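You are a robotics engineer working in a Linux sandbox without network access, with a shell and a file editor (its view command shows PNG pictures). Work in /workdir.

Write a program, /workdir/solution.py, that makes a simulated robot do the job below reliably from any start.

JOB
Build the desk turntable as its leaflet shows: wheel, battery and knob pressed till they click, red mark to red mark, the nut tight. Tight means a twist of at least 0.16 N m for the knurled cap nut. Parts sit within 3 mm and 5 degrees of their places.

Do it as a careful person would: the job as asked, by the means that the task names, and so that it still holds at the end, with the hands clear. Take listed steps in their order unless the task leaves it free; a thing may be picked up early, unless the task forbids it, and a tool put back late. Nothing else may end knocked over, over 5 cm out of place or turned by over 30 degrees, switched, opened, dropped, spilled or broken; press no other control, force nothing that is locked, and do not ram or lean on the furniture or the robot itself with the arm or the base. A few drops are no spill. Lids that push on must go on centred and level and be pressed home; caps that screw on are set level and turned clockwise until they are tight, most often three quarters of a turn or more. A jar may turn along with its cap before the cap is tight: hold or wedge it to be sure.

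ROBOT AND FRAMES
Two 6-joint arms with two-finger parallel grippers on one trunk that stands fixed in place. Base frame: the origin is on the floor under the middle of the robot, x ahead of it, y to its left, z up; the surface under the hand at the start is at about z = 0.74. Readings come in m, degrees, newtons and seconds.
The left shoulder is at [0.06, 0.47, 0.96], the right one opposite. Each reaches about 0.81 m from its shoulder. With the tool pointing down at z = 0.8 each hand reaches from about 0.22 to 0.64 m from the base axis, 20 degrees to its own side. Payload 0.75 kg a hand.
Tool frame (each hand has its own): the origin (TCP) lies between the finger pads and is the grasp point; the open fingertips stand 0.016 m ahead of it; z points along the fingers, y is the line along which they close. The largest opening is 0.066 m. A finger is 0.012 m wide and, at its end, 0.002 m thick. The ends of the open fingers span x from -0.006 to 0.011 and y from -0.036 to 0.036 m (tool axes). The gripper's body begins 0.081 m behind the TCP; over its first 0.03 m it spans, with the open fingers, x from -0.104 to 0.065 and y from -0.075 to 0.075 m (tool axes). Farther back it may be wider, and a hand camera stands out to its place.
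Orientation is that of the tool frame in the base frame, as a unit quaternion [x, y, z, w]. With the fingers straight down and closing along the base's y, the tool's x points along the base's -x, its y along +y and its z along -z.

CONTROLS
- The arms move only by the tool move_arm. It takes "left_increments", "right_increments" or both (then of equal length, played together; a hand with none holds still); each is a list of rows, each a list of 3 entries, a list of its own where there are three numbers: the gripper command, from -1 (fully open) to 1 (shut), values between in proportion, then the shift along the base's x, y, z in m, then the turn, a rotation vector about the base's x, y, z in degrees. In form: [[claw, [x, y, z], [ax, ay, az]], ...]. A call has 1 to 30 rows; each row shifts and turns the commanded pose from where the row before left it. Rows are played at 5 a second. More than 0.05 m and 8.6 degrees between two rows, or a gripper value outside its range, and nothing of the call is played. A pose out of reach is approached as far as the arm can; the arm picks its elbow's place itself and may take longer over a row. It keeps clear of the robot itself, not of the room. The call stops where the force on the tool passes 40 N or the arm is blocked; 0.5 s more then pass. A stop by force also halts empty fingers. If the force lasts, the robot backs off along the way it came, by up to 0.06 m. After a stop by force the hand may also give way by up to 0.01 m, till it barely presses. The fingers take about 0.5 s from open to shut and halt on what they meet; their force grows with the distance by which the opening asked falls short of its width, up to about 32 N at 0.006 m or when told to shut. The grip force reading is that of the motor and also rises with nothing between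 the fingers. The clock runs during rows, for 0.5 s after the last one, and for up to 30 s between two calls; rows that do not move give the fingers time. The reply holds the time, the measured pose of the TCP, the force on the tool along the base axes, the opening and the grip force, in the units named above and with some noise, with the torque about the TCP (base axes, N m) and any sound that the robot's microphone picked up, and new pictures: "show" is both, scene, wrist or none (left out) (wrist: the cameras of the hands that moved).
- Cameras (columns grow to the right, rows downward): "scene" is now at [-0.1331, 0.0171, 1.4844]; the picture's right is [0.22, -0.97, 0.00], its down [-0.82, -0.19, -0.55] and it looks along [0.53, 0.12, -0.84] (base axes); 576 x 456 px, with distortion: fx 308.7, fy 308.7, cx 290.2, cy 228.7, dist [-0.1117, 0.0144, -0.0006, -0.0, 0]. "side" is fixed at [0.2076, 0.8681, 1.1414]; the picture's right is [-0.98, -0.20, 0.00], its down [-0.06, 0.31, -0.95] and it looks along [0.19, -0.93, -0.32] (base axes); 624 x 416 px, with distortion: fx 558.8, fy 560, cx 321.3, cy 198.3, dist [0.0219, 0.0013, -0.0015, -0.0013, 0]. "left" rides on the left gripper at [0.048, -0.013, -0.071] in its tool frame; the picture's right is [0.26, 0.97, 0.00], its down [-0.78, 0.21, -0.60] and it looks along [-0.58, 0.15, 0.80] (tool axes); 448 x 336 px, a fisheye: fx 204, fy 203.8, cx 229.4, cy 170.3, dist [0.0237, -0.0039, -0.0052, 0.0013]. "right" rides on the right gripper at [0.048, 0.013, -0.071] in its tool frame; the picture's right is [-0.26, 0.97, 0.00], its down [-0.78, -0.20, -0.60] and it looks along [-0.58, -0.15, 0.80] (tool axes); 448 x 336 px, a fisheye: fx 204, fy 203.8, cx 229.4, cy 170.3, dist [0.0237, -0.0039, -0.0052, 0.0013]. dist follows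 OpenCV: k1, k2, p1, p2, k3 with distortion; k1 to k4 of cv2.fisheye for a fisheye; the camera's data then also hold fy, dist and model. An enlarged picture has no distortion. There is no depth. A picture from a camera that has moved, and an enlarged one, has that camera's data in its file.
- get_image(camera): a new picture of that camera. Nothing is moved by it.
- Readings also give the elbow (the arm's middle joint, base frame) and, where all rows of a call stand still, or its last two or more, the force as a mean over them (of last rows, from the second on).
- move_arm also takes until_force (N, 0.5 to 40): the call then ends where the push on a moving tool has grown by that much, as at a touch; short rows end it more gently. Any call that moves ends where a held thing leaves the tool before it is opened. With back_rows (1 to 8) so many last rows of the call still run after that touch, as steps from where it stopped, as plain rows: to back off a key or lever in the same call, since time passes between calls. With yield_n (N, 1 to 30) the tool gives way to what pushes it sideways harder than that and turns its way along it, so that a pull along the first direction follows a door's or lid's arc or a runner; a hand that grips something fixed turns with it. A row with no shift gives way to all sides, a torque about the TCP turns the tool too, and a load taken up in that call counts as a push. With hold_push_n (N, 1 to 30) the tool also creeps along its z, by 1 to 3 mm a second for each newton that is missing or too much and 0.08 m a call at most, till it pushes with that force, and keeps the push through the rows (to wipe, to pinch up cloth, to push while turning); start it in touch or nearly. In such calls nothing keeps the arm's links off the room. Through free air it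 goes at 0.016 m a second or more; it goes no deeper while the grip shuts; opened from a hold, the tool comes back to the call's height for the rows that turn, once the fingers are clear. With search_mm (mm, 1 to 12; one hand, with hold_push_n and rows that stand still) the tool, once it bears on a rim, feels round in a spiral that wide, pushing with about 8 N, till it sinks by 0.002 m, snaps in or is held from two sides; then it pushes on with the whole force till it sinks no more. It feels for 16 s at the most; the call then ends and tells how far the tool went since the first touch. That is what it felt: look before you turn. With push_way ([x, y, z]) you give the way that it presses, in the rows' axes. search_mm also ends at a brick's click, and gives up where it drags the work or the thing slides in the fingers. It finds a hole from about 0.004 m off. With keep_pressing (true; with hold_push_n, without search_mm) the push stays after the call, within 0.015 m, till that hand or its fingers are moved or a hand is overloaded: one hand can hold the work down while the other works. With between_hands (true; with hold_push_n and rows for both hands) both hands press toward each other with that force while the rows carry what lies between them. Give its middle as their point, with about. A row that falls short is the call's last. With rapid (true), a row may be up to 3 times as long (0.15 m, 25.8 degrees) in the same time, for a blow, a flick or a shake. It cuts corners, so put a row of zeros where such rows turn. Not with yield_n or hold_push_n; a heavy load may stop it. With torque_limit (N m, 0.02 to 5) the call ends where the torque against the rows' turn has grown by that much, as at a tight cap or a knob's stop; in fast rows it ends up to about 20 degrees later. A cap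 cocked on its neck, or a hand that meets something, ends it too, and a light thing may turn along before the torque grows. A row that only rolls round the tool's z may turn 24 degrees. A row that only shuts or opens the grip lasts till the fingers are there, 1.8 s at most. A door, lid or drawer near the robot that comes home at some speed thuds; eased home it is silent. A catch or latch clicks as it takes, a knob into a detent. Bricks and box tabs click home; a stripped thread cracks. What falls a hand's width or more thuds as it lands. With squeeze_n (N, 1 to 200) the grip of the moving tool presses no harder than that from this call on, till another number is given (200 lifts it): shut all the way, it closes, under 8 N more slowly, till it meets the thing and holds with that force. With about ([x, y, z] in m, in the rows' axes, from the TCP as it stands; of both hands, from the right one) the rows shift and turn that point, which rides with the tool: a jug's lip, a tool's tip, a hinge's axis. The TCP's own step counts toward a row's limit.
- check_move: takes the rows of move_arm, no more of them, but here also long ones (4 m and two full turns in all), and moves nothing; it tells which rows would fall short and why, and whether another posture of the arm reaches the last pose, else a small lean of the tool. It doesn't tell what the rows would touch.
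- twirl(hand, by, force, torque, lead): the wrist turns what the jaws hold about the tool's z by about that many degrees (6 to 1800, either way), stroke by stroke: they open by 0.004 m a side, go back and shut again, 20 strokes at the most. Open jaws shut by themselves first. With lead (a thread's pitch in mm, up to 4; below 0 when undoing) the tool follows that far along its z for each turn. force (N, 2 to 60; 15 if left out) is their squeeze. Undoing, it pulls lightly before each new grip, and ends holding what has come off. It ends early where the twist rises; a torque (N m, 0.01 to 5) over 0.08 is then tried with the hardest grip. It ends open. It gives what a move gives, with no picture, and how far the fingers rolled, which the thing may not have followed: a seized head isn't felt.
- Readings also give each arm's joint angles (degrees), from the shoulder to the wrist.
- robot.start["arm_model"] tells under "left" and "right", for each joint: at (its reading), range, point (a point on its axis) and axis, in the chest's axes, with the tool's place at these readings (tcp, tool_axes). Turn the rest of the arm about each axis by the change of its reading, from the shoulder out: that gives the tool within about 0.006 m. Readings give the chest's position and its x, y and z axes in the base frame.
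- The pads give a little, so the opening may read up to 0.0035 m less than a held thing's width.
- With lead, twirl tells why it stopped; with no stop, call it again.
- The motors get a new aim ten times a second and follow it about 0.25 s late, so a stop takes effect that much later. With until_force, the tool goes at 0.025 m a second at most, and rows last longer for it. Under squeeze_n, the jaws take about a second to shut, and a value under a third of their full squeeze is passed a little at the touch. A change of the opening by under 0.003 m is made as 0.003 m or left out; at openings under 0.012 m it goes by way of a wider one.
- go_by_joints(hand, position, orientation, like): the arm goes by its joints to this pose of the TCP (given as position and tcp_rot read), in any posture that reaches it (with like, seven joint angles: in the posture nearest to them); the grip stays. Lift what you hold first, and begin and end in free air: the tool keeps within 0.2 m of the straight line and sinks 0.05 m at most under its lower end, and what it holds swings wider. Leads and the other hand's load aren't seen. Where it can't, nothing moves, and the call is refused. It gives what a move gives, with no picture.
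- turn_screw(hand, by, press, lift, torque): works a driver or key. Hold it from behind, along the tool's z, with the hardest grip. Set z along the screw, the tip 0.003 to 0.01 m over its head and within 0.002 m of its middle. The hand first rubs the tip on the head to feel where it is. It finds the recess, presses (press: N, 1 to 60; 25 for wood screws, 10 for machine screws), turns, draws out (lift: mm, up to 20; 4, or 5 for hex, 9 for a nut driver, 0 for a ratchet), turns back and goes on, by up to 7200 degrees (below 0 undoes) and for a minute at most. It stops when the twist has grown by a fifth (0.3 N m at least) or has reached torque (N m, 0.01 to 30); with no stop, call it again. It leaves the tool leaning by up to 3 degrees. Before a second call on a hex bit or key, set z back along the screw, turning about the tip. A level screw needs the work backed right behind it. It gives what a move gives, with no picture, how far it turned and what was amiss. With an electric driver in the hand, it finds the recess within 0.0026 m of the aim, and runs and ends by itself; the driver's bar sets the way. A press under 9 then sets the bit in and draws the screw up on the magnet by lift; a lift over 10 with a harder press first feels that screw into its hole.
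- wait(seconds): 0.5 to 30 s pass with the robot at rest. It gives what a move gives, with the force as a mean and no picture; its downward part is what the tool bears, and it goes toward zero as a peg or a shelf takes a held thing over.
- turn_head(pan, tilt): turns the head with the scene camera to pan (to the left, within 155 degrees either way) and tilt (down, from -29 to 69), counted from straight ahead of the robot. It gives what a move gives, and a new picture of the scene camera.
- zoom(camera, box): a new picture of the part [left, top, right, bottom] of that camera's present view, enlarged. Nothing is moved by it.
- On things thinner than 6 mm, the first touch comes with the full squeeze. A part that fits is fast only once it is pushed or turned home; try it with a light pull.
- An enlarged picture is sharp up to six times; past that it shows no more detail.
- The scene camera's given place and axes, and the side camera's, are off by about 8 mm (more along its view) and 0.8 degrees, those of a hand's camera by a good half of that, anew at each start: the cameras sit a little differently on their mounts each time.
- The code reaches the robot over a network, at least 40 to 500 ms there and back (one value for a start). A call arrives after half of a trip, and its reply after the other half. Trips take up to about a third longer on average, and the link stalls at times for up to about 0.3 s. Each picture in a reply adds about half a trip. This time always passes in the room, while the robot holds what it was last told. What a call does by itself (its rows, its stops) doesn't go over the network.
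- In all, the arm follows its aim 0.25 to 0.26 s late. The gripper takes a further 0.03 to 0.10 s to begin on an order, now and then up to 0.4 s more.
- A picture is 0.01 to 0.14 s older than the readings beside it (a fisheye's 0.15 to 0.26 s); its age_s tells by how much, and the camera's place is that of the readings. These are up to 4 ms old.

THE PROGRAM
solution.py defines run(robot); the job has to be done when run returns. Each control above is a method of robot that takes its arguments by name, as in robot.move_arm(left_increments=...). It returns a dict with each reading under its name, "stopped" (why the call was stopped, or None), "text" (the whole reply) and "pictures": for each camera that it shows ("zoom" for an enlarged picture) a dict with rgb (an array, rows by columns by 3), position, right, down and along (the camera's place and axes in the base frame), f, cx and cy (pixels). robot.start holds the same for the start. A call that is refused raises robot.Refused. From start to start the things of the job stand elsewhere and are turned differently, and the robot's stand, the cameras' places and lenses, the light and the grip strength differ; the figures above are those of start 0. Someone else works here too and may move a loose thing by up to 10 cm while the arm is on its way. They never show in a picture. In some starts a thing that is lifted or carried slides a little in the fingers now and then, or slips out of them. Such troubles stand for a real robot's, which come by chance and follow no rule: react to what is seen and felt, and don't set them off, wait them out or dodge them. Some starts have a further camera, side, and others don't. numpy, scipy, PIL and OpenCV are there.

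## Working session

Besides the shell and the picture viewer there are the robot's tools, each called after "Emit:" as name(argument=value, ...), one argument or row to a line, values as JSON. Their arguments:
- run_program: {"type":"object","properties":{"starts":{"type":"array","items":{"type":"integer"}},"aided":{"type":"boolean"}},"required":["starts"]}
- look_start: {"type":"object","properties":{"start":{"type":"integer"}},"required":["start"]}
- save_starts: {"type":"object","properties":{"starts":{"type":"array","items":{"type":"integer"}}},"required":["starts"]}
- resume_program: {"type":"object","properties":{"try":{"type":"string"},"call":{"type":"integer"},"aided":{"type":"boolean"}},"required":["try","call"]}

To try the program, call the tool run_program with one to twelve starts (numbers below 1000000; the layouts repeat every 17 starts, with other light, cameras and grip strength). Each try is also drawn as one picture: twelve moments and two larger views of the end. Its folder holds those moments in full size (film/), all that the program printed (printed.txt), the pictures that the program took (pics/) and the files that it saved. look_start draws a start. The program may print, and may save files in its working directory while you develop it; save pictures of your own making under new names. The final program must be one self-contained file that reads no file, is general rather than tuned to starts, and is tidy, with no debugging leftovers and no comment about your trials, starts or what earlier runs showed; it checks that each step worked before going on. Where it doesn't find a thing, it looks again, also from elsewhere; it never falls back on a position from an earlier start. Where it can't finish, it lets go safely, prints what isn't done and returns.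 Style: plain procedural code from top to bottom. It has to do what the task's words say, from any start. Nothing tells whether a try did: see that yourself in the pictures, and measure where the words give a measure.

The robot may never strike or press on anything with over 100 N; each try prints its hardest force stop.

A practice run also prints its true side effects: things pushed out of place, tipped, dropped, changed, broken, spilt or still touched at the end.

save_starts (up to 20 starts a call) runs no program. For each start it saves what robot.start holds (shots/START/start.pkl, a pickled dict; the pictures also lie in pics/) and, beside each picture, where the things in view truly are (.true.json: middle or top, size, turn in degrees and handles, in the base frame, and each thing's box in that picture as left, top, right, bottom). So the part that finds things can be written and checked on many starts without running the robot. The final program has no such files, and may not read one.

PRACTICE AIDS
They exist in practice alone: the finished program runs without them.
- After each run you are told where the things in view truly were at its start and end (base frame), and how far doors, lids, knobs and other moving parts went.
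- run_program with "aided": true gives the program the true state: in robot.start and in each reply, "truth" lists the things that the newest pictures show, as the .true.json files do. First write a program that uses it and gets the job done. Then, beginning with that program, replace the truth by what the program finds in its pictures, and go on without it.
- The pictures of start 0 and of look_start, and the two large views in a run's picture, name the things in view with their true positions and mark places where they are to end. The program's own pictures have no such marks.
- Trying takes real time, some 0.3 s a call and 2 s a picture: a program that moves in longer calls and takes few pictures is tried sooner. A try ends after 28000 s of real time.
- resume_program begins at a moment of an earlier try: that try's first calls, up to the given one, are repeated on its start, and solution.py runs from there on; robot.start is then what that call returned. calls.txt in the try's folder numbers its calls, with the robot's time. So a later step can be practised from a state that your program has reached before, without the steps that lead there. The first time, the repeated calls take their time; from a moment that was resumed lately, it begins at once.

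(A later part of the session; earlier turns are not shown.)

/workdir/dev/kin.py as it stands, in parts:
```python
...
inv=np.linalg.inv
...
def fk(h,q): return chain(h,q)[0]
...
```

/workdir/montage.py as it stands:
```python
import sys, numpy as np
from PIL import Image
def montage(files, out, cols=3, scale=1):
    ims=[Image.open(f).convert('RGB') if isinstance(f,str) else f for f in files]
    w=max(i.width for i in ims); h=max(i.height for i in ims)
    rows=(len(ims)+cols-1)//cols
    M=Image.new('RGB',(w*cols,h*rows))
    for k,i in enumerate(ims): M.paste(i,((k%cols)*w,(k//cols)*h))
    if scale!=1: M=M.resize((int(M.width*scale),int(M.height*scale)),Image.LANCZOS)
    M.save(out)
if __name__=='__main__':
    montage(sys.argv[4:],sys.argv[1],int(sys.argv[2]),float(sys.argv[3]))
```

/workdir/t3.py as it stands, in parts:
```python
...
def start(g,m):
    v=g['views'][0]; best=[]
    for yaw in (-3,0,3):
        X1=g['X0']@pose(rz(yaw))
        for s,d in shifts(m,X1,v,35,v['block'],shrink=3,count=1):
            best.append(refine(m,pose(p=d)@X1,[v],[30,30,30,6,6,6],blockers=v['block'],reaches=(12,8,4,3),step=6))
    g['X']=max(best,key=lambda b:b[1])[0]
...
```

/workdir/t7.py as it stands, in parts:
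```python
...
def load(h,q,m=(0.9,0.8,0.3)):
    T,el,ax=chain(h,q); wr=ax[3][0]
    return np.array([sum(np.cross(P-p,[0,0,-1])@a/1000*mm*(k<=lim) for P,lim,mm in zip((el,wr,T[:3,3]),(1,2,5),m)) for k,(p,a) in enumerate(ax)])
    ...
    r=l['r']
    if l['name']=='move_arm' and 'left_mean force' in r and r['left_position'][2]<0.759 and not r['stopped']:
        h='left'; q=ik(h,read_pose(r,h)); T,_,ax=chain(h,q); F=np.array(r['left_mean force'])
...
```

```bash
cd /workdir; cut -c1-240 t2.py
```

```text
import sys; sys.path.insert(0,'dev')
from models import *; from parfit import *
import pickle,time
from PIL import Image
from montage import montage
np.set_printoptions(precision=2,suppress=True,linewidth=200)
groups=[]
for run in ('005_start0','005_start9','005_start15','006_start4','006_start15'):
    L=pickle.load(open(f'runs/{run}/log.pkl','rb'))
    for h in SIDE:
        vs=[]
        for l in L:
            if l['name']=='zoom' and l['tag']=='fingers '+h and l['r']['pictures']['zoom']['f']>300:
                w=l['last'][h+'_gripper_width']*1000
                if w<40 and False or w<25: continue
                v=make_view(l['r']['pictures']['zoom']); v['C']=inv(read_pose(l['last'],h))@v['C']; v['key']=(round(w,1),); vs.append(v)
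        for v in vs: v['C']=vs[0]['C']
        groups.append(dict(views=vs,name=run+h,sig=[4,4,4,.4,.4,.4]))
p=dict(FING0)
def start(g,p):
    v=g['views'][0]; m=fingers(p,*v['key']); best=[]
    for dz in (-10,-5,0,5,10):
        X1=pose(p=v['C'][:3,2]*dz)
        for s,d in shifts(m,X1,v,14,shrink=3,count=2):
            best.append(refine(m,pose(p=d)@X1,[v],[5,5,5,.2,.2,.2],reaches=(16,10,6,4),step=5))
    g['X']=max(best,key=lambda b:b[1])[0]; g['X0']=np.eye(4)
for it in range(2):
    for g in groups: start(g,p)
    p=parfit(fingers,p,[k for k in p if k not in('tx0','hz','hx','hy','h0','h1')],groups,rounds=(8,5,3,3,3),psig=3)
for g in groups: print(g['name'],round(g['q'],2),offset(g['X'],np.eye(4),g['views'][0]['C'][:3,3]))
pickle.dump((p,[g['X'] for g in groups]),open('dev/fing.pkl','wb'))
ims=[]
for g in groups[6:8]:
    for v in g['views']:
        v['rgb']=(255*(v['rgb']/255)**0.5).astype('u1'); ims.append(Image.fromarray(draw(fingers(p,*v['key']),g['X'],v,scale=1)))
montage(ims,'v/a.png',3)
```

```bash
mkdir -p /workdir/src; cd /workdir/src; cat > 1_geometry.py <<'EOF'
"""Builds the desk turntable.

Every part is found by fitting its outline to the pictures. The base is pulled into easy reach,
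and the parts are fitted in the leaflet's order, each one checked before the next.
Lengths are in mm, angles in degrees, forces in N; a pose is a 4 x 4 matrix.
"""
import cv2
import numpy as np
from numpy.linalg import inv, norm
from scipy.optimize import least_squares
from scipy.spatial import ConvexHull
from scipy.spatial.transform import Rotation

TABLE = 740.0
SIDE = {'left': 1, 'right': -1}
UP = np.array([0.0, 0.0, 1.0])

ARMS = {}    # for each hand: its readings, its command, its calibration and what it holds
WORLD = {}   # where the things are, which steps are done, and the head camera's data


# ---------------------------------------------------------------- geometry

def unit(v):
    return v / (norm(v, axis=-1, keepdims=True) + 1e-12)


def shift(p):
    T = np.eye(4)
    T[:3, 3] = p
    return T


def turn(axis, angle):
    """A turn about axis 0, 1 or 2."""
    T = np.eye(4)
    i, j = (axis + 1) % 3, (axis + 2) % 3
    T[i, i] = T[j, j] = np.cos(np.radians(angle))
    T[j, i] = np.sin(np.radians(angle))
    T[i, j] = -T[j, i]
    return T


def pose(R, p):
    T = shift(p)
    T[:3, :3] = R
    return T


def apply(T, points):
    return np.asarray(points, float) @ T[:3, :3].T + T[:3, 3]


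def raised(T, height):
    return shift(UP * height) @ T


def twisted(T, step, about):
    """T shifted by step[:3] and turned by step[3:] about a point."""
    R = Rotation.from_rotvec(step[3:], degrees=True).as_matrix()
    return pose(R, about + step[:3] - R @ about) @ T


def offset(T, start, about=None):
    """The step by which twisted() takes start to T."""
    about = start[:3, 3] if about is None else about
    D = T @ inv(start)
    return np.r_[apply(D, about) - about, Rotation.from_matrix(D[:3, :3]).as_rotvec(degrees=True)]


def angle_between(a, b):
    return np.degrees(np.arccos(np.clip(unit(a) @ unit(b), -1, 1)))


def heading(v):
    return np.degrees(np.arctan2(v[1], v[0]))


def on_table(x, y, yaw=0):
    return shift([x, y, TABLE]) @ turn(2, yaw)


# ---------------------------------------------------------------- shapes
# A shape has edges (two ends and the normals of the two faces) and convex solids.

def circle(r, z, x=0, y=0, n=32):
    a = np.arange(n) * 2 * np.pi / n
    r = r / np.cos(np.pi / n) ** 0.67
    return np.c_[x + r * np.cos(a), y + r * np.sin(a), np.full(n, z)]


def rectangle(width, length, z, x=0, y=0, r=0, n=6):
    corners = [(1, 1), (-1, 1), (-1, -1), (1, -1)]
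    return np.array([[x + sx * (width / 2 - r) + r * np.cos(a), y + sy * (length / 2 - r) + r * np.sin(a), z]
                     for k, (sx, sy) in enumerate(corners)
                     for a in (k + np.linspace(0, 1, n if r else 1)) * np.pi / 2])


def solid(points):
    """The convex hull of the points, without edges."""
    points = np.array(points, float)
    planes = np.unique(ConvexHull(points).equations.round(4), axis=0)
    middle = (points.min(0) + points.max(0)) / 2
    body = planes[:, :3], -planes[:, 3], middle, norm(points - middle, axis=1).max()
    return {'edges': np.zeros((0, 4, 3)), 'solids': [body]}


def loft(*rings):
    """The convex body through rings of equally many points."""
    v = np.array(rings, float)
    w = np.roll(v, -1, 1)
    side = unit(np.cross(w[1:] - v[:-1], v[1:] - w[:-1]))
    cap = np.tile(UP, (1, v.shape[1], 1))
    face = np.concatenate([-cap, side, cap])
    edges = np.concatenate([np.stack([v, w, face[:-1], face[1:]], 2).reshape(-1, 4, 3),
                            np.stack([v[:-1], v[1:], side, np.roll(side, 1, 1)], 2).reshape(-1, 4, 3)])
    return {'edges': edges, 'solids': solid(v.reshape(-1, 3))['solids']}


def lathe(*profile, x=0, y=0, n=32):
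    return loft(*[circle(r, z, x, y, n) for r, z in profile])


def block(width, length, bottom, top, x=0, y=0, r=0):
    return loft(rectangle(width, length, bottom, x, y, r), rectangle(width, length, top, x, y, r))


def mark(ring, normal=UP, closed=True):
    """A line drawn on a face."""
    v = np.array(ring, float)
    n = np.tile(unit(np.array(normal, float)), (len(v), 1))
    edges = np.stack([v, np.roll(v, -1, 0), n, 0 * n], 1)
    return {'edges': edges if closed else edges[:-1], 'solids': []}


def moved(shape, T):
    R = T[:3, :3]
    edges = shape['edges'] @ R.T
    edges[:, :2] += T[:3, 3]
    return {'edges': edges,
            'solids': [(n @ R.T, d + n @ R.T @ T[:3, 3], apply(T, c), r) for n, d, c, r in shape['solids']]}


def join(*shapes):
    return {'edges': np.concatenate([np.zeros((0, 4, 3))] + [s['edges'] for s in shapes]),
            'solids': [body for s in shapes for body in s['solids']]}


def hidden(points, eye, solids, grow):
    """Which of the points have one of the solids, grown by a margin, between them and the eye."""
    result = np.zeros(len(points), bool)
    if not solids or not len(points):
        return result
    ray = eye - points
    way = unit(ray)
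    to_solid = np.array([body[2] for body in solids])[:, None] - points
    along = np.maximum((to_solid * way).sum(2), 0)
    reach = np.array([body[3] for body in solids])[:, None] + 1.5 * max(grow, 0)
    near = (to_solid ** 2).sum(2) - along ** 2 < reach ** 2
    for i in np.nonzero(near.any(1))[0]:
        normals, distances = solids[i][:2]
        k = np.nonzero(near[i] & ~result)[0]
        rate = ray[k] @ normals.T
        t = (distances + grow - points[k] @ normals.T) / np.where(np.abs(rate) < 1e-9, 1e-9, rate)
        enters = np.where(rate <= -1e-9, t, 0).max(1, initial=0)
        result[k] = enters < np.where(rate > -1e-9, t, 1).min(1, initial=1)
    return result


EOF
cat > 2_things.py <<'EOF'
# ---------------------------------------------------------------- the kit
# Each part's own frame has z up as it is fitted and its origin under its middle;
# a roller's has z along the axle and its origin in the middle.

SPINDLE = np.array([-45.0, 0.0, 0.0])
FORKS = [shift(SPINDLE) @ turn(2, a) @ shift([50, 0, 0]) for a in (180, 60, -60)]


def fork_shape(floor):
    pieces = []
    for x in (-9.3, 9.3):
        pieces.append(block(5, 15.7, floor, floor + 11.7, x))
        pieces += [loft(rectangle(5, 5.5, floor + 11.7, x, side * 5.1), rectangle(5, 2.9, floor + 21, x, side * 6.6))
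                   for side in (-1, 1)]
    return join(*pieces)


def pin_shape(x, y, top):
    return lathe((2.9, 14), (2.9, top - 0.8), (2.1, top), x=x, y=y, n=16)


def dots_shape(count, radius):
    return join(*[mark(circle(3, 8.01, x, y, n=10)) for x, y, _ in circle(radius, 0, n=count) * np.cos(np.pi / count) ** 0.67])


SHAPES = {
    'base': join(
        block(250, 150, 0, 14, r=12.2),
        lathe((5, 14), (5, 70.3), (4.3, 71), x=-45, n=20), lathe((4, 71), (4, 79.8), (2.8, 81), x=-45, n=20),
        mark(rectangle(28.6, 28.6, 14.01, 40.3)), mark(rectangle(22.6, 50.5, 14.01, 100, 25)),
        mark(rectangle(22, 6.3, 14.1, 100, 56.6)),
        pin_shape(50, 33, 28), pin_shape(50, -33, 28), pin_shape(100, -48, 26),
        *[moved(fork_shape(14), T) for T in FORKS]),
    'holder': join(
        block(60, 180, 0, 12, r=6),
        *[moved(fork_shape(11), shift([0, y, 0])) for y in (-60, 0, 60)]),
    'roller': join(
        lathe((10.5, -6), (12, -4.5), (12, 4.5), (10.5, 6)), lathe((3, -12.7), (3, 12.7), n=16)),
    'motor': join(
        loft(rectangle(26, 26, 0, r=2), rectangle(28, 28, 1, r=3), rectangle(28, 28, 6.5, r=3)),
        block(27.9, 27.9, 6.5, 23.5, r=3),
        loft(rectangle(28, 28, 23.5, r=3), rectangle(28, 28, 29.4, r=3), rectangle(26.8, 26.8, 30, r=2.4)),
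        lathe((2.45, 30), (2.45, 39.4), (1.85, 40), n=16)),
    'bearing': join(
        lathe((13, 0), (13, 26.5), (12.5, 27)), mark(circle(6.2, 27.01)), mark(circle(6.2, -0.01), -UP)),
    'wheel': join(
        lathe((13.5, 0), (15, 1.5), (15, 12.5), (13.5, 14)), mark(circle(9, 14.01))),
    'platter': join(
        lathe((70, 0), (70, 8), n=48), lathe((18, 8), (18, 30)), mark(circle(5.4, 30.01)),
        dots_shape(12, 58.2), dots_shape(6, 36.1)),
    'nut': lathe((14, 0), (14, 14.5), (12.5, 16)),
    'guard': join(
        block(36, 82, 41.5, 44, r=8), block(12, 40, 44, 56, r=3.2), block(3, 64, 0, 41.5, x=16.3),
        lathe((8, 0), (8, 41.5), y=33, n=20), lathe((8, 0), (8, 41.5), y=-33, n=20)),
    'knob': lathe((11, 0), (11, 18.5), (9.5, 20)),
    'battery': join(
        loft(rectangle(20, 48, 0, r=0.3, n=2), rectangle(22, 50, 1, r=1, n=2),
             rectangle(22, 50, 29, r=1, n=2), rectangle(20, 48, 30, r=0.3, n=2)),
        mark(rectangle(19, 8.2, 30.05, y=19))),
}

# The leaflet's steps: the part and its seat in the base's frame.
STEPS = [('roller', T @ shift([0, 0, 29]) @ turn(1, 90)) for T in FORKS] + [
    ('motor', shift([40.3, 0, 7])),
    ('bearing', shift(SPINDLE + 14 * UP)),
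    ('wheel', shift([40.3, 0, 38])),
    ('platter', shift(SPINDLE + 41 * UP)),
    ('nut', shift(SPINDLE + 71 * UP)),
    ('guard', shift([50, 0, 14])),
    ('knob', shift([100, -48, 14])),
    ('battery', shift([100, 25, 6])),
]

# One finger in the tool's frame, the hand being shut: its outline in the hand's camera, and its body.
FINGER = join(
    mark([[-16.66, 3.91, -25], [-2.5, 0.07, 16], [7.76, 0.15, 17.4], [14.3, 16.3, -16.5]], (0.6, 0, -0.8), closed=False),
    solid([[-2.5, 0, 16], [7.8, 0, 17.4], [7.8, 1, 17.4], [-2.5, 1, 16],
           [-20, 5, -35], [22, 5, -35], [-14, 25, -35], [18, 25, -35]]),
    solid([[-20, 5, -33], [21, 5, -29], [-14, 25, -33], [19, 24, -27], [26, 5, -36], [26, 24, -35], [28, 5, -45],
           [28, 26, -45], [-24, 6, -45], [-24, 26, -45], [22, 7, -81], [22, 26, -81], [-20, 7, -81], [-20, 26, -81]]))


def fingers_shape(opening):
    return join(*[moved(FINGER, pose(np.diag([1, side, 1]), [0, side * opening / 2, 0])) for side in (1, -1)])


EOF
cat > 3_arms.py <<'EOF'
# ---------------------------------------------------------------- arms
# Joints: waist, shoulder, elbow, forearm roll, wrist pitch, tool roll.

UPPER_ARM, ELBOW_BEND = np.hypot(60, 300), heading([300, 60])
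FOREARM, HAND = 300.0, 199.7
WIDEST = 66.0
STIFFNESS = np.array([43, 265, 227, 78, 37, 10.4])   # N m / rad
FLANGE = shift([0.6, 0, 0])                          # the fingers' frame in that of the readings


def shoulder(hand):
    return np.array([60.0, 470.0 * SIDE[hand], 960.0])


def chain(hand, q):
    """The tool's pose, and the place and the axis of each joint."""
    s = -SIDE[hand]
    waist = shift(shoulder(hand)) @ turn(2, s * q[0])
    elbow = waist @ turn(1, q[1]) @ shift([60, 0, 300]) @ turn(1, q[2] - 90)
    wrist = elbow @ shift([FOREARM, 0, 0]) @ turn(0, s * q[3])
    tool = wrist @ turn(1, q[4]) @ turn(0, s * q[5]) @ shift([HAND, 0, 0]) @ turn(1, 90)
    places = np.array([T[:3, 3] for T in (waist, waist, elbow, wrist, wrist, wrist)])
    axes = np.array([s * UP, waist[:3, 1], waist[:3, 1], s * wrist[:3, 0], wrist[:3, 1], s * tool[:3, 2]])
    return tool, places, axes


def forward(hand, q):
    return chain(hand, q)[0]


def inverse(hand, T):
    """The joint angles that give this tool pose; out of reach, those of the stretched arm."""
    s = -SIDE[hand]
    d = T[:3, 3] - HAND * T[:3, 2] - shoulder(hand)
    span = np.clip(norm(d), 50, UPPER_ARM + FOREARM - 0.01)
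    lean = np.degrees(np.arccos((UPPER_ARM ** 2 + span ** 2 - FOREARM ** 2) / (2 * UPPER_ARM * span)))
    bend = np.degrees(np.arccos((span ** 2 - UPPER_ARM ** 2 - FOREARM ** 2) / (2 * UPPER_ARM * FOREARM)))
    upper = heading([d[2], norm(d[:2])]) - lean
    W = (turn(2, heading(d)) @ turn(1, upper + bend - 90)).T @ T @ turn(1, -90)
    return np.array([s * heading(d), upper - ELBOW_BEND, bend + ELBOW_BEND, s * heading([-W[2, 0], W[1, 0]]),
                     np.degrees(np.arccos(np.clip(W[0, 0], -1, 1))), s * heading([W[0, 2], W[0, 1]])])


def joints_for(hand, T):
    """The joint readings at which the fingers truly have the pose T."""
    return inverse(hand, T @ inv(FLANGE)) - ARMS[hand]['zero']


def reading_error(hand):
    """What takes the pose that is read to the true one, in the arm's present posture."""
    arm = ARMS[hand]
    return forward(hand, arm['joints'] + arm['zero']) @ inv(forward(hand, arm['joints']))


def tool_pose(hand):
    return reading_error(hand) @ ARMS[hand]['read'] @ FLANGE


def note(reply):
    """Takes over the readings of a reply."""
    for hand, arm in ARMS.items():
        R = Rotation.from_quat(reply[hand + '_tcp_rot']).as_matrix()
        arm['read'] = pose(R, 1000 * np.array(reply[hand + '_position']))
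        arm['joints'] = inverse(hand, arm['read'])
        arm['opening'] = 1000 * reply[hand + '_gripper_width']
    return reply


def command_for(hand, q, way, push=(0, 0, 0)):
    """The pose to ask for so that the joints, moving the given way, come to rest at q and push with a force."""
    tool, places, axes = chain(hand, q)
    reach = norm((places[3] - places[0])[:2]) / 1000
    sag = np.array([0.1, 0.05 - 2.95 * reach, -0.12, 0, -0.2, 0.14])
    friction = np.array([0.11, 0.38 + 1.5 * reach, 0.43, 0.15, 0.25, 0.15])
    torque = np.cross(axes, tool[:3, 3] - places) @ push / 1000
    return forward(hand, q + sag + friction * way + np.degrees(torque / STIFFNESS) + ARMS[hand]['trim'])


def play(robot, hand, commands, still=2, **options):
    """Sends the hand through the commanded poses. Returns the last reply."""
    arm = ARMS[hand]
    rows = []
    for command in commands:
        step = offset(command, arm['command'])
        count = int(max(norm(step[:3]) / 48, norm(step[3:]) / 8.4)) + 1
        rows += [[arm['claw'], (step[:3] / count / 1000).tolist(), (step[3:] / count).tolist()]] * count
        arm['command'] = command
    rows += [[arm['claw'], [0, 0, 0], [0, 0, 0]]] * still
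    for first in range(0, len(rows), 30):
        reply = note(robot.move_arm(**{hand + '_increments': rows[first:first + 30]}, **options))
        if reply['stopped']:
            arm['command'] = arm['read']
            break
    return reply


def ways(start, end):
    return np.clip((end - start) / 0.15, -1, 1)


def glide(robot, hand, *targets, pace=12, push=(0, 0, 0), still=2):
    """Moves the fingers along straight lines through the target poses, by pace mm a row."""
    here, q = tool_pose(hand), ARMS[hand]['joints']
    commands = []
    for target in targets:
        step = offset(target, here)
        count = int(max(norm(step[:3]) / pace, norm(step[3:]) / 6)) + 1
        way = ways(q, joints_for(hand, target))
        for k in range(count + 1):
            q = joints_for(hand, twisted(here, step * k / count, here[:3, 3]))
            commands.append(command_for(hand, q, way, push))
        here = target
    return play(robot, hand, commands, still)


def settle(robot, hand, target, within=0.7, tries=4):
    """Brings the fingers to the target through free air, learning what the arm lacks of its command."""
    arm = ARMS[hand]
    for _ in range(tries):
        glide(robot, hand, target)
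        arm['trim'] = np.clip(arm['trim'] + 0.5 * (joints_for(hand, target) - arm['joints']), -2, 2)
        error = offset(tool_pose(hand), target)
        if norm(error[:2]) < within and abs(error[2]) < 1.5 * within:
            return True
    return False


def set_jaws(robot, hand, opening, rows=3):
    ARMS[hand]['claw'] = 1 - 2 * min(opening, WIDEST) / WIDEST
    return play(robot, hand, [], rows)


def jump(robot, hand, q):
    """Goes by the joints, high in free air; afterwards the command is known exactly."""
    arm = ARMS[hand]
    arm['command'], arm['trim'] = forward(hand, q), np.zeros(6)
    note(robot.go_by_joints(hand=hand, position=(arm['command'][:3, 3] / 1000).tolist(),
                            orientation=Rotation.from_matrix(arm['command'][:3, :3]).as_quat().tolist(),
                            like=np.insert(q, 2, 0).tolist()))


PARKED = np.array([-5.0, -20, 115, 0, 85, 0])

EOF
cat > 4_seeing.py <<'EOF'

# ---------------------------------------------------------------- pictures

def camera_pose(picture):
    u, _, v = np.linalg.svd(np.c_[picture['right'], picture['down'], picture['along']])
    return pose(u @ v, 1000 * np.array(picture['position']))


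def zoom(robot, camera, box):
    """An enlarged picture, with the camera's corrected pose and what of the robot hides things in it."""
    picture = robot.zoom(camera=camera, box=[int(edge) for edge in box])['pictures']['zoom']
    view = {'image': cv2.GaussianBlur(picture['rgb'].astype('f4'), (0, 0), 0.8), 'f': picture['f'],
            'centre': np.array([picture['cx'], picture['cy']]) - 0.5, 'given': camera_pose(picture), 'blinds': []}
    if camera == 'scene':
        view['camera'] = view['given'] @ WORLD['head fix']
    else:
        arm = ARMS[camera]
        view['camera'] = reading_error(camera) @ view['given'] @ arm['eye fix']
        view['tool'] = view['camera'] @ inv(arm['eye'])
        view['blinds'] = moved(fingers_shape(arm['opening']), view['tool'])['solids']
    return view


def look(robot, camera, point, radius):
    """An enlarged picture of what lies within radius of the point."""
    if camera == 'scene':
        lens, place = WORLD['lens'], camera_pose(WORLD['lens']) @ WORLD['head fix']
    else:
        lens, place = ARMS[camera]['lens'], tool_pose(camera) @ ARMS[camera]['eye']
    p = apply(inv(place), point)
    rim = (p[:2] + radius * np.array([[-1, 0], [0, -1], [1, 0], [0, 1]])) / max(p[2], 20)
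    r = norm(rim, axis=1, keepdims=True) + 1e-9
    rim *= np.arctan(r) / r if lens['model'] == 'fisheye' else 1 + lens['dist'][0] * r ** 2 + lens['dist'][1] * r ** 4
    edges = (rim * lens['f'] + [lens['cx'], lens['cy']])[[0, 1, 2, 3], [0, 1, 0, 1]]
    height, width = lens['rgb'].shape[:2]
    return zoom(robot, camera, np.clip(edges, [0, 0, 40, 40], [width - 40, height - 40, width, height]))


def project(view, points):
    p = (points - view['camera'][:3, 3]) @ view['camera'][:3, :3]
    return view['f'] * p[..., :2] / np.maximum(p[..., 2:], 1e-3) + view['centre']


def in_picture(view, pixels, margin=3):
    height, width = view['image'].shape[:2]
    return ((pixels > margin) & (pixels < [width - 1 - margin, height - 1 - margin])).all(-1)


def sample(view, pixels):
    pixels = pixels.astype('f4')
    return cv2.remap(view['image'], pixels[..., 0], pixels[..., 1], cv2.INTER_LINEAR, borderMode=cv2.BORDER_REPLICATE)


def outline(shape, X, view, blinds=(), spacing=4):
    """Points along the edges that show of the shape at pose X: in its own frame, as pixels, and their normals."""
    eye = apply(inv(X), view['camera'][:3, 3])
    a, b, n1, n2 = shape['edges'].transpose(1, 0, 2)
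    sight = eye - (a + b) / 2
    way = unit(sight)
    face1, face2 = (n1 * way).sum(1), (n2 * way).sum(1)
    crease = (face1 > 0) & ((n1 * n2).sum(1) < 0.9)
    shows = np.where(n2.any(1), ((face1 > 0) != (face2 > 0)) | crease, face1 > 0.12)
    length = shows * norm(np.cross(b - a, way), axis=1) * view['f'] / norm(sight, axis=1) / spacing
    ends = np.cumsum(length)
    at = np.arange(0.5, ends[-1])
    k = np.searchsorted(ends, at)
    own = b[k] - ((ends[k] - at) / length[k])[:, None] * (b[k] - a[k])
    points = apply(X, own)
    pixels = project(view, points)
    seen = in_picture(view, pixels)
    seen[seen] = ~hidden(own[seen], eye, shape['solids'], -0.12)
    seen[seen] = ~hidden(points[seen], view['camera'][:3, 3], view['blinds'] + list(blinds), 0.5)
    along = unit(project(view, points + 0.1 * unit(b[k] - a[k]) @ X[:3, :3].T) - pixels)[seen]
    return own[seen], pixels[seen], np.c_[-along[:, 1], along[:, 0]]


def edges_across(view, pixels, normals, reach):
    """The four strongest edges along each normal: how far off they are, and how strong."""
    steps = np.arange(-reach - 2, reach + 3)
    line = pixels[:, None] + steps[:, None] * normals[:, None]
    along = np.c_[normals[:, 1], -normals[:, 0]][:, None]
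    profile = sum(sample(view, line + t * along) for t in (-3, -1.5, 0, 1.5, 3)) / 5
    slope = norm(profile[:, 2:] - profile[:, :-2], axis=2) / 3.5
    before, here, after = slope[:, :-2], slope[:, 1:-1], slope[:, 2:]
    strength = np.where((here > before) & (here >= after) & (here > 1.6), here, 0)
    place = steps[2:-2] + 0.5 * (before - after) / np.minimum(before - 2 * here + after, -1e-6)
    best = np.argsort(-strength, 1)[:, :4]
    strength = np.take_along_axis(strength, best, 1)
    return np.where(strength > 0.12 * strength[:, :1], np.take_along_axis(place, best, 1), 1e3), strength


def fit(shape, X, views, freedom, blinds=(), reaches=(8, 4, 3), expected=None, spacing=4):
    """Moves the shape from pose X onto the edges in the views. It keeps near the expected pose, by freedom
    (mm and degrees on each axis). Returns the pose and the share of its outline that lies on edges."""
    expected = X if expected is None else expected
    middle = shape['edges'][:, 0].mean(0)
    stiffness = np.diag(1 / np.array(freedom, float) ** 2)
    for reach in reaches:
        found = [(view, *outline(shape, X, view, blinds, spacing)) for view in views]
        found = [(view, own, pixels, normals, *edges_across(view, pixels, normals, reach))
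                 for view, own, pixels, normals in found if len(own) > 5]
        if not found:
            return X, 0.0
        for scale in np.geomspace(reach / 2, max(0.6, reach / 6), 5):
            about = apply(X, middle)
            A, b, misses = stiffness.copy(), -stiffness @ offset(X, expected, apply(expected, middle)), []
            for view, own, pixels, normals, place, strength in found:
                points, camera = apply(X, own), view['camera']
                miss = place - ((project(view, points) - pixels) * normals).sum(1)[:, None]
                weight = np.minimum(strength / 6, 1) / (1 + (miss / scale) ** 2) ** 2
                best = np.arange(len(own)), weight.argmax(1)
                p = (points - camera[:3, 3]) @ camera[:3, :3]
                slope = np.c_[normals, -(normals * p[:, :2]).sum(1) / p[:, 2]] * view['f'] / p[:, 2:] @ camera[:3, :3].T
                J = np.c_[slope, np.radians(np.cross(points - about, slope))]
                A += J.T @ (J * weight[best][:, None])
                b += J.T @ (weight[best] * miss[best])
                misses.append(miss[best])
            X = twisted(X, np.linalg.solve(A, b), about)
    return X, float(np.exp(-np.concatenate(misses) ** 2 / 2).mean())


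def edge_maps(view, shrink):
    """How clearly an edge runs in each of twelve directions at each pixel of the shrunken picture."""
    if shrink not in view:
        image = cv2.resize(view['image'], None, fx=1 / shrink, fy=1 / shrink, interpolation=cv2.INTER_AREA)
        gx, gy = cv2.Sobel(image, cv2.CV_32F, 1, 0) / 8, cv2.Sobel(image, cv2.CV_32F, 0, 1) / 8
        xx, xy, yy = (gx * gx).mean(2), (gx * gy).mean(2), (gy * gy).mean(2)
        direction, strength = np.arctan2(2 * xy, xx - yy), np.sqrt(xx + yy)
        maps = [cv2.GaussianBlur(strength / (strength + 4) * np.maximum(np.cos(direction - k * np.pi / 6), 0) ** 2,
                                 (0, 0), 0.9) for k in range(12)]
        view[shrink] = np.array([m - 0.7 * cv2.blur(m, (9, 9)) for m in maps])
    return view[shrink]


def slide(shape, X, view, radius, blinds=(), shrink=2, level=True):
    """Slides the outline over the picture, up to radius mm. Returns the best match and the pose there,
    which keeps its height if level is set and its distance if not."""
    own, pixels, normals = outline(shape, X, view, blinds, 2 * shrink)
    if len(own) < 8:
        return 0.0, X
    camera, middle = view['camera'], apply(X, own.mean(0))
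    pixel = shrink * apply(inv(camera), middle)[2] / view['f']
    span = int(radius / pixel) + 1
    maps = np.pad(edge_maps(view, shrink), ((0, 0), (span, span), (span, span)))
    directions = np.round(np.arctan2(normals[:, 1], normals[:, 0]) * 12 / np.pi).astype(int) % 12
    score = np.zeros((2 * span + 1, 2 * span + 1), 'f4')
    for k, (x, y) in zip(directions, np.round((pixels + 0.5) / shrink - 0.5).astype(int)):
        score += maps[k, y:y + 2 * span + 1, x:x + 2 * span + 1]
    _, best, _, where = cv2.minMaxLoc(score)
    step = camera[:3, :2] @ (np.array(where) - span) * pixel
    if level:
        ray = middle + step - camera[:3, 3]
        step -= ray * step[2] / ray[2]
    return best / len(own), shift(step) @ X


EOF
cat > ../build.sh <<'EOF'
#!/bin/sh
cd /workdir; cat src/[1-9]*.py > dev/main.py; python3 -m py_compile dev/main.py
EOF
chmod +x ../build.sh; ../build.sh; cd ..; python3 - <<'EOF'
import sys; sys.path.insert(0,'dev')
import main as M, kin, numpy as np
np.set_printoptions(precision=2,suppress=True)
q=np.array([30,20,100,10,60,-40.])
for h in M.SIDE:
    print(np.abs(M.forward(h,q)-kin.fk(h,q)).max(),M.inverse(h,M.forward(h,q)),M.forward(h,M.PARKED)[:3,3])
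    print(np.abs(M.chain(h,q)[2]-np.array([a for p,a in kin.chain(h,q)[2]])).max())
import vis
a=vis.lathe([(10.5,-6),(12,-4.5),(12,4.5)]); b=M.lathe((10.5,-6),(12,-4.5),(12,4.5)); print(np.abs(a['edges']-b['edges']).max(),len(b['solids'][0][0]),len(a['solids'][0][0]))
a=vis.block(3,4,0,5,r=1); b=M.block(3,4,0,5,r=1); print(np.abs(a['edges']-b['edges']).max())
EOF
python3 - <<'EOF'
import pickle,numpy as np
L=pickle.load(open('/workdir/runs/006_start4/log.pkl','rb'))
for l in L[:9]: print(l['name'],l.get('k',{}) if l['name']!='move_arm' else '',list(l['r'].keys())[:8],l['r']['text'][:300] if l['name'] in('zoom','turn_head') else '')
print({k:v for k,v in L[0]['r']['pictures']['scene'].items() if k!='rgb'})
for s in range(17):
    r=pickle.load(open(f'/workdir/shots/{s}/start.pkl','rb')); print(s,r['head pan, tilt'],r['pictures']['scene']['position'],r['pictures']['scene']['f'],r['pictures']['scene']['rgb'].shape[:2],r['pictures']['left']['f'],r['left_position'],r['right_position'],r['chest position'])
EOF
```

```text
0.0 [ 30.  20. 100.  10.  60. -40.] [ 311.67  492.02 1036.58]
5.551115123125783e-17
0.0 [ 30.  20. 100.  10.  60. -40.] [ 311.67 -492.02 1036.58]
5.551115123125783e-17
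1.4432899320127035e-15 66 66
4.496403249731884e-14
start {} ['stopped', 'text', 'time_s', 'left_position', 'left_tcp_rot', 'left_wrist_force', 'left_wrist_torque', 'left_gripper_width'] 
move_arm  ['stopped', 'text', 'time_s', 'left_position', 'left_tcp_rot', 'left_wrist_force', 'left_wrist_torque', 'left_gripper_width'] 
move_arm  ['stopped', 'text', 'time_s', 'left_position', 'left_tcp_rot', 'left_wrist_force', 'left_wrist_torque', 'left_gripper_width'] 
turn_head {'pan': 0, 'tilt': 50} ['stopped', 'text', 'time_s', 'left_position', 'left_tcp_rot', 'left_wrist_force', 'left_wrist_torque', 'left_gripper_width'] time_s: 5.9
left_position: [0.301, 0.4205, 1.0223]
left_tcp_rot: [0.0, 1.0, -0.003, -0.009]
left_wrist_force: [4.8, -2.2, 2.1]
left_wrist_torque: [0.13, 0.16, 0.0]
left_gripper_width: 0.066
left_grasp_force: 0.0
left_joint angles: [11.2, -20.3, 0.0, 117.9, 0.5, 83.3, 11.0]
left_elbow: [0.0131, 0.479
zoom {'camera': 'scene', 'box': [161, 171, 299, 309]} ['stopped', 'text', '3.19 times; it has an f, cx and cy of its own', 'truth', 'pictures'] 3.19 times; it has an f, cx and cy of its own
zoom {'camera': 'scene', 'box': [281, 170, 418, 309]} ['stopped', 'text', '3.17 times; it has an f, cx and cy of its own', 'truth', 'pictures'] 3.17 times; it has an f, cx and cy of its own
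move_arm  ['stopped', 'text', 'time_s', 'left_position', 'left_tcp_rot', 'left_wrist_force', 'left_wrist_torque', 'left_gripper_width'] 
zoom {'camera': 'left', 'box': [186, 78, 267, 155]} ['stopped', 'text', '5.11 times; it has an f, cx and cy of its own', 'truth', 'pictures'] 5.11 times; it has an f, cx and cy of its own
move_arm  ['stopped', 'text', 'time_s', 'left_position', 'left_tcp_rot', 'left_wrist_force', 'left_wrist_torque', 'left_gripper_width'] 
{'position': array([-0.1355,  0.0055,  1.4803]), 'right': array([ 0.0789, -0.9969,  0.    ]), 'down': array([-0.8646, -0.0684, -0.4977]), 'along': array([ 0.4962,  0.0393, -0.8673]), 'f': 286.5, 'cx': 290.2, 'cy': 228.7, 'fy': 286.4, 'dist': array([-0.1117,  0.0144, -0.0006, -0.    ,  0.    ]), 'model': 'radial', 'age_s': 0.079}
0 [13.0, 56.9] [-0.1331  0.0171  1.4844] 308.7 (456, 576) 204.0 [0.3121, 0.1667, 1.0917] [0.3312, -0.1244, 1.027] [0.0001, 0.0, 0.9601]
1 [2.4, 54.2] [-0.1281  0.0033  1.488 ] 319.6 (456, 576) 204.0 [0.4157, 0.3066, 1.0021] [0.2865, -0.0453, 1.0608] [-0.0, 0.0001, 0.9599]
2 [5.2, 46.3] [-0.1199  0.0079  1.4996] 314.1 (456, 576) 204.0 [0.2782, 0.0833, 1.0889] [0.4088, -0.2578, 1.0429] [-0.0001, 0.0001, 0.96]
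3 [14.9, 45.4] [-0.1216  0.0227  1.501 ] 277.7 (456, 576) 204.0 [0.3041, 0.1819, 1.0932] [0.35, -0.0535, 1.0161] [0.0, 0.0001, 0.96]
4 [4.5, 60.1] [-0.1355  0.0055  1.4803] 286.5 (456, 576) 204.0 [0.326, 0.139, 1.0519] [0.3135, -0.1649, 1.0929] [-0.0001, 0.0002, 0.9601]
5 [2.3, 56.3] [-0.1305  0.0031  1.4853] 321.1 (456, 576) 204.0 [0.3335, 0.1201, 1.0307] [0.2758, -0.0898, 1.0526] [-0.0001, -0.0, 0.9601]
6 [-16.1, 51.1] [-0.1276 -0.0229  1.4925] 320.3 (456, 576) 204.0 [0.3728, 0.1905, 1.0258] [0.3278, -0.1336, 1.025] [0.0001, -0.0, 0.96]
7 [-4.5, 60.6] [-0.1362 -0.0056  1.4797] 291.2 (456, 576) 204.0 [0.3232, 0.1459, 1.0398] [0.3059, -0.1784, 1.095] [-0.0, 0.0001, 0.96]
8 [-13.5, 59.1] [-0.136  -0.0171  1.4816] 281.0 (456, 576) 204.0 [0.3436, 0.085, 1.0342] [0.3503, -0.2289, 1.0727] [0.0, 0.0001, 0.9601]
9 [-2.1, 54.1] [-0.128  -0.0029  1.4882] 300.5 (456, 576) 204.0 [0.3449, 0.0785, 1.0137] [0.3027, -0.1848, 1.0873] [-0.0001, -0.0, 0.96]
10 [5.9, 48.5] [-0.1222  0.0087  1.4963] 308.7 (456, 576) 204.0 [0.268, 0.1105, 1.0757] [0.3486, -0.2315, 1.0566] [-0.0, 0.0, 0.9599]
11 [-2.8, 46.8] [-0.1201 -0.0043  1.4988] 312.8 (456, 576) 204.0 [0.3711, 0.1933, 1.0062] [0.3776, -0.179, 0.9981] [0.0, -0.0001, 0.96]
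12 [-7.2, 42.3] [-0.1166 -0.0115  1.5058] 309.2 (456, 576) 204.0 [0.3267, 0.1366, 0.9976] [0.307, -0.1763, 1.0824] [0.0, -0.0001, 0.9603]
13 [-15.0, 50.4] [-0.1266 -0.0216  1.4935] 304.8 (456, 576) 204.0 [0.3393, 0.1012, 1.0115] [0.3122, -0.1673, 1.0829] [0.0001, 0.0, 0.96]
14 [-5.0, 58.6] [-0.1335 -0.0064  1.4823] 297.8 (456, 576) 204.0 [0.3965, 0.1322, 0.972] [0.3825, -0.2747, 1.0539] [0.0, 0.0, 0.9599]
15 [-11.3, 58.9] [-0.1351 -0.0144  1.4819] 313.0 (456, 576) 204.0 [0.3926, 0.1435, 0.971] [0.3756, -0.1835, 1.018] [-0.0, 0.0001, 0.9599]
16 [-5.4, 45.1] [-0.1187 -0.0083  1.5015] 312.7 (456, 576) 204.0 [0.3817, 0.1701, 0.9712] [0.3157, -0.1607, 1.0965] [-0.0, -0.0001, 0.9601]
```

```bash
cd /workdir; cat > src/5_calibrate.py <<'EOF'
# ---------------------------------------------------------------- calibration

def pointing(azimuth, tilt=0):
    """The tool pointing down, leaning out by tilt toward the azimuth, its camera looking that way."""
    return turn(2, azimuth) @ turn(1, 180 - tilt)


def viewpoint(hand, point, swing, tilt, distance):
    """The tool pose whose camera looks at the point from that far."""
    T = pointing(heading(point - shoulder(hand)) + swing, tilt)
    return shift(point - apply(T @ ARMS[hand]['eye'], [0, 0, distance])) @ T


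def find_fingers(robot, hand):
    """Finds where the hand's camera truly sits from the fingers' outlines at three openings."""
    arm = ARMS[hand]
    views = []
    for opening in (34, 50, WIDEST):
        set_jaws(robot, hand, opening, 4)
        view = zoom(robot, hand, (112, 84, 336, 252))
        view.update(camera=arm['eye'], blinds=[], shape=fingers_shape(arm['opening']))
        view['shape']['solids'] = []
        views.append(view)
    trials = []
    for depth in (-10, -5, 0, 5, 10):
        X = slide(views[-1]['shape'], shift(arm['eye'][:3, 2] * depth), views[-1], 14, shrink=3, level=False)[1]
        X = fit(views[-1]['shape'], X, views[-1:], [5, 5, 5, 0.2, 0.2, 0.2], reaches=(16, 10, 6, 4))[0]
        trials.append(fit(views[-1]['shape'], X, views, [4, 4, 4, 0.4, 0.4, 0.4], reaches=(6, 4, 3), expected=np.eye(4)))
    X, quality = max(trials, key=lambda trial: trial[1])
    eye = inv(X) @ arm['eye']
    arm['eye fix'], arm['eye'] = arm['eye fix'] @ inv(arm['eye']) @ eye, eye
    return quality


EOF
python3 - <<'EOF'
s=open('/workdir/src/4_seeing.py').read()
s=s.replace("found = [(view, *outline(shape, X, view, blinds, spacing)) for view in views]","found = [(view, *outline(view.get('shape', shape), X, view, blinds, spacing)) for view in views]")
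open('/workdir/src/4_seeing.py','w').write(s)
EOF
./build.sh; cat > solution.py <<'EOF'
import sys,pickle; sys.path.insert(0,'/workdir/dev')
from main import *
def run(robot):
    for hand in SIDE:
        ARMS[hand]=dict(zero=np.zeros(6),trim=np.zeros(6),claw=-1,lens=robot.start['pictures'][hand])
    note(robot.start)
    for hand,arm in ARMS.items():
        arm['command']=arm['read']; arm['eye']=inv(arm['read']@FLANGE)@camera_pose(arm['lens']); arm['eye fix']=np.eye(4)
    for hand in SIDE: jump(robot,hand,PARKED)
    r=robot.turn_head(pan=0,tilt=50); WORLD['lens']=r['pictures']['scene']; WORLD['head fix']=np.eye(4)
    out=dict(lens=WORLD['lens'],truth=r['truth'],wide=[look(robot,'scene',[450,y,750],215) for y in (210,-210)],
       near=[look(robot,'scene',[x,y,750],100) for x in (330,560) for y in (280,0,-280)])
    b=[t for t in r['truth'] if 'base' in t['name']][0]; c=np.array(b['centre'])*1000-[0,0,26]
    for hand,arm in ARMS.items():
        out[hand]=[]
        for k,(swing,tilt,side,d) in enumerate([(0,10,0,330),(-35,20,15,270),(0,30,0,330),(35,20,-15,270)]):
            T=viewpoint(hand,c,swing,tilt,d); 
            glide(robot,hand,T,pace=40,still=3)
            print(hand,k,joints_for(hand,T).round(0),T[:3,3].round(0),offset(tool_pose(hand),T).round(1))
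            if k==0: q=find_fingers(robot,hand); print('fingers',round(q,2),offset(arm['eye fix'],np.eye(4)).round(1))
            v=look(robot,hand,c,150); v['joints']=arm['joints']; out[hand].append(v)
        out[hand+' arm']=dict(arm)
        jump(robot,hand,PARKED)
    pickle.dump(out,open('data.pkl','wb'))
EOF
```

```text
(no output)
```

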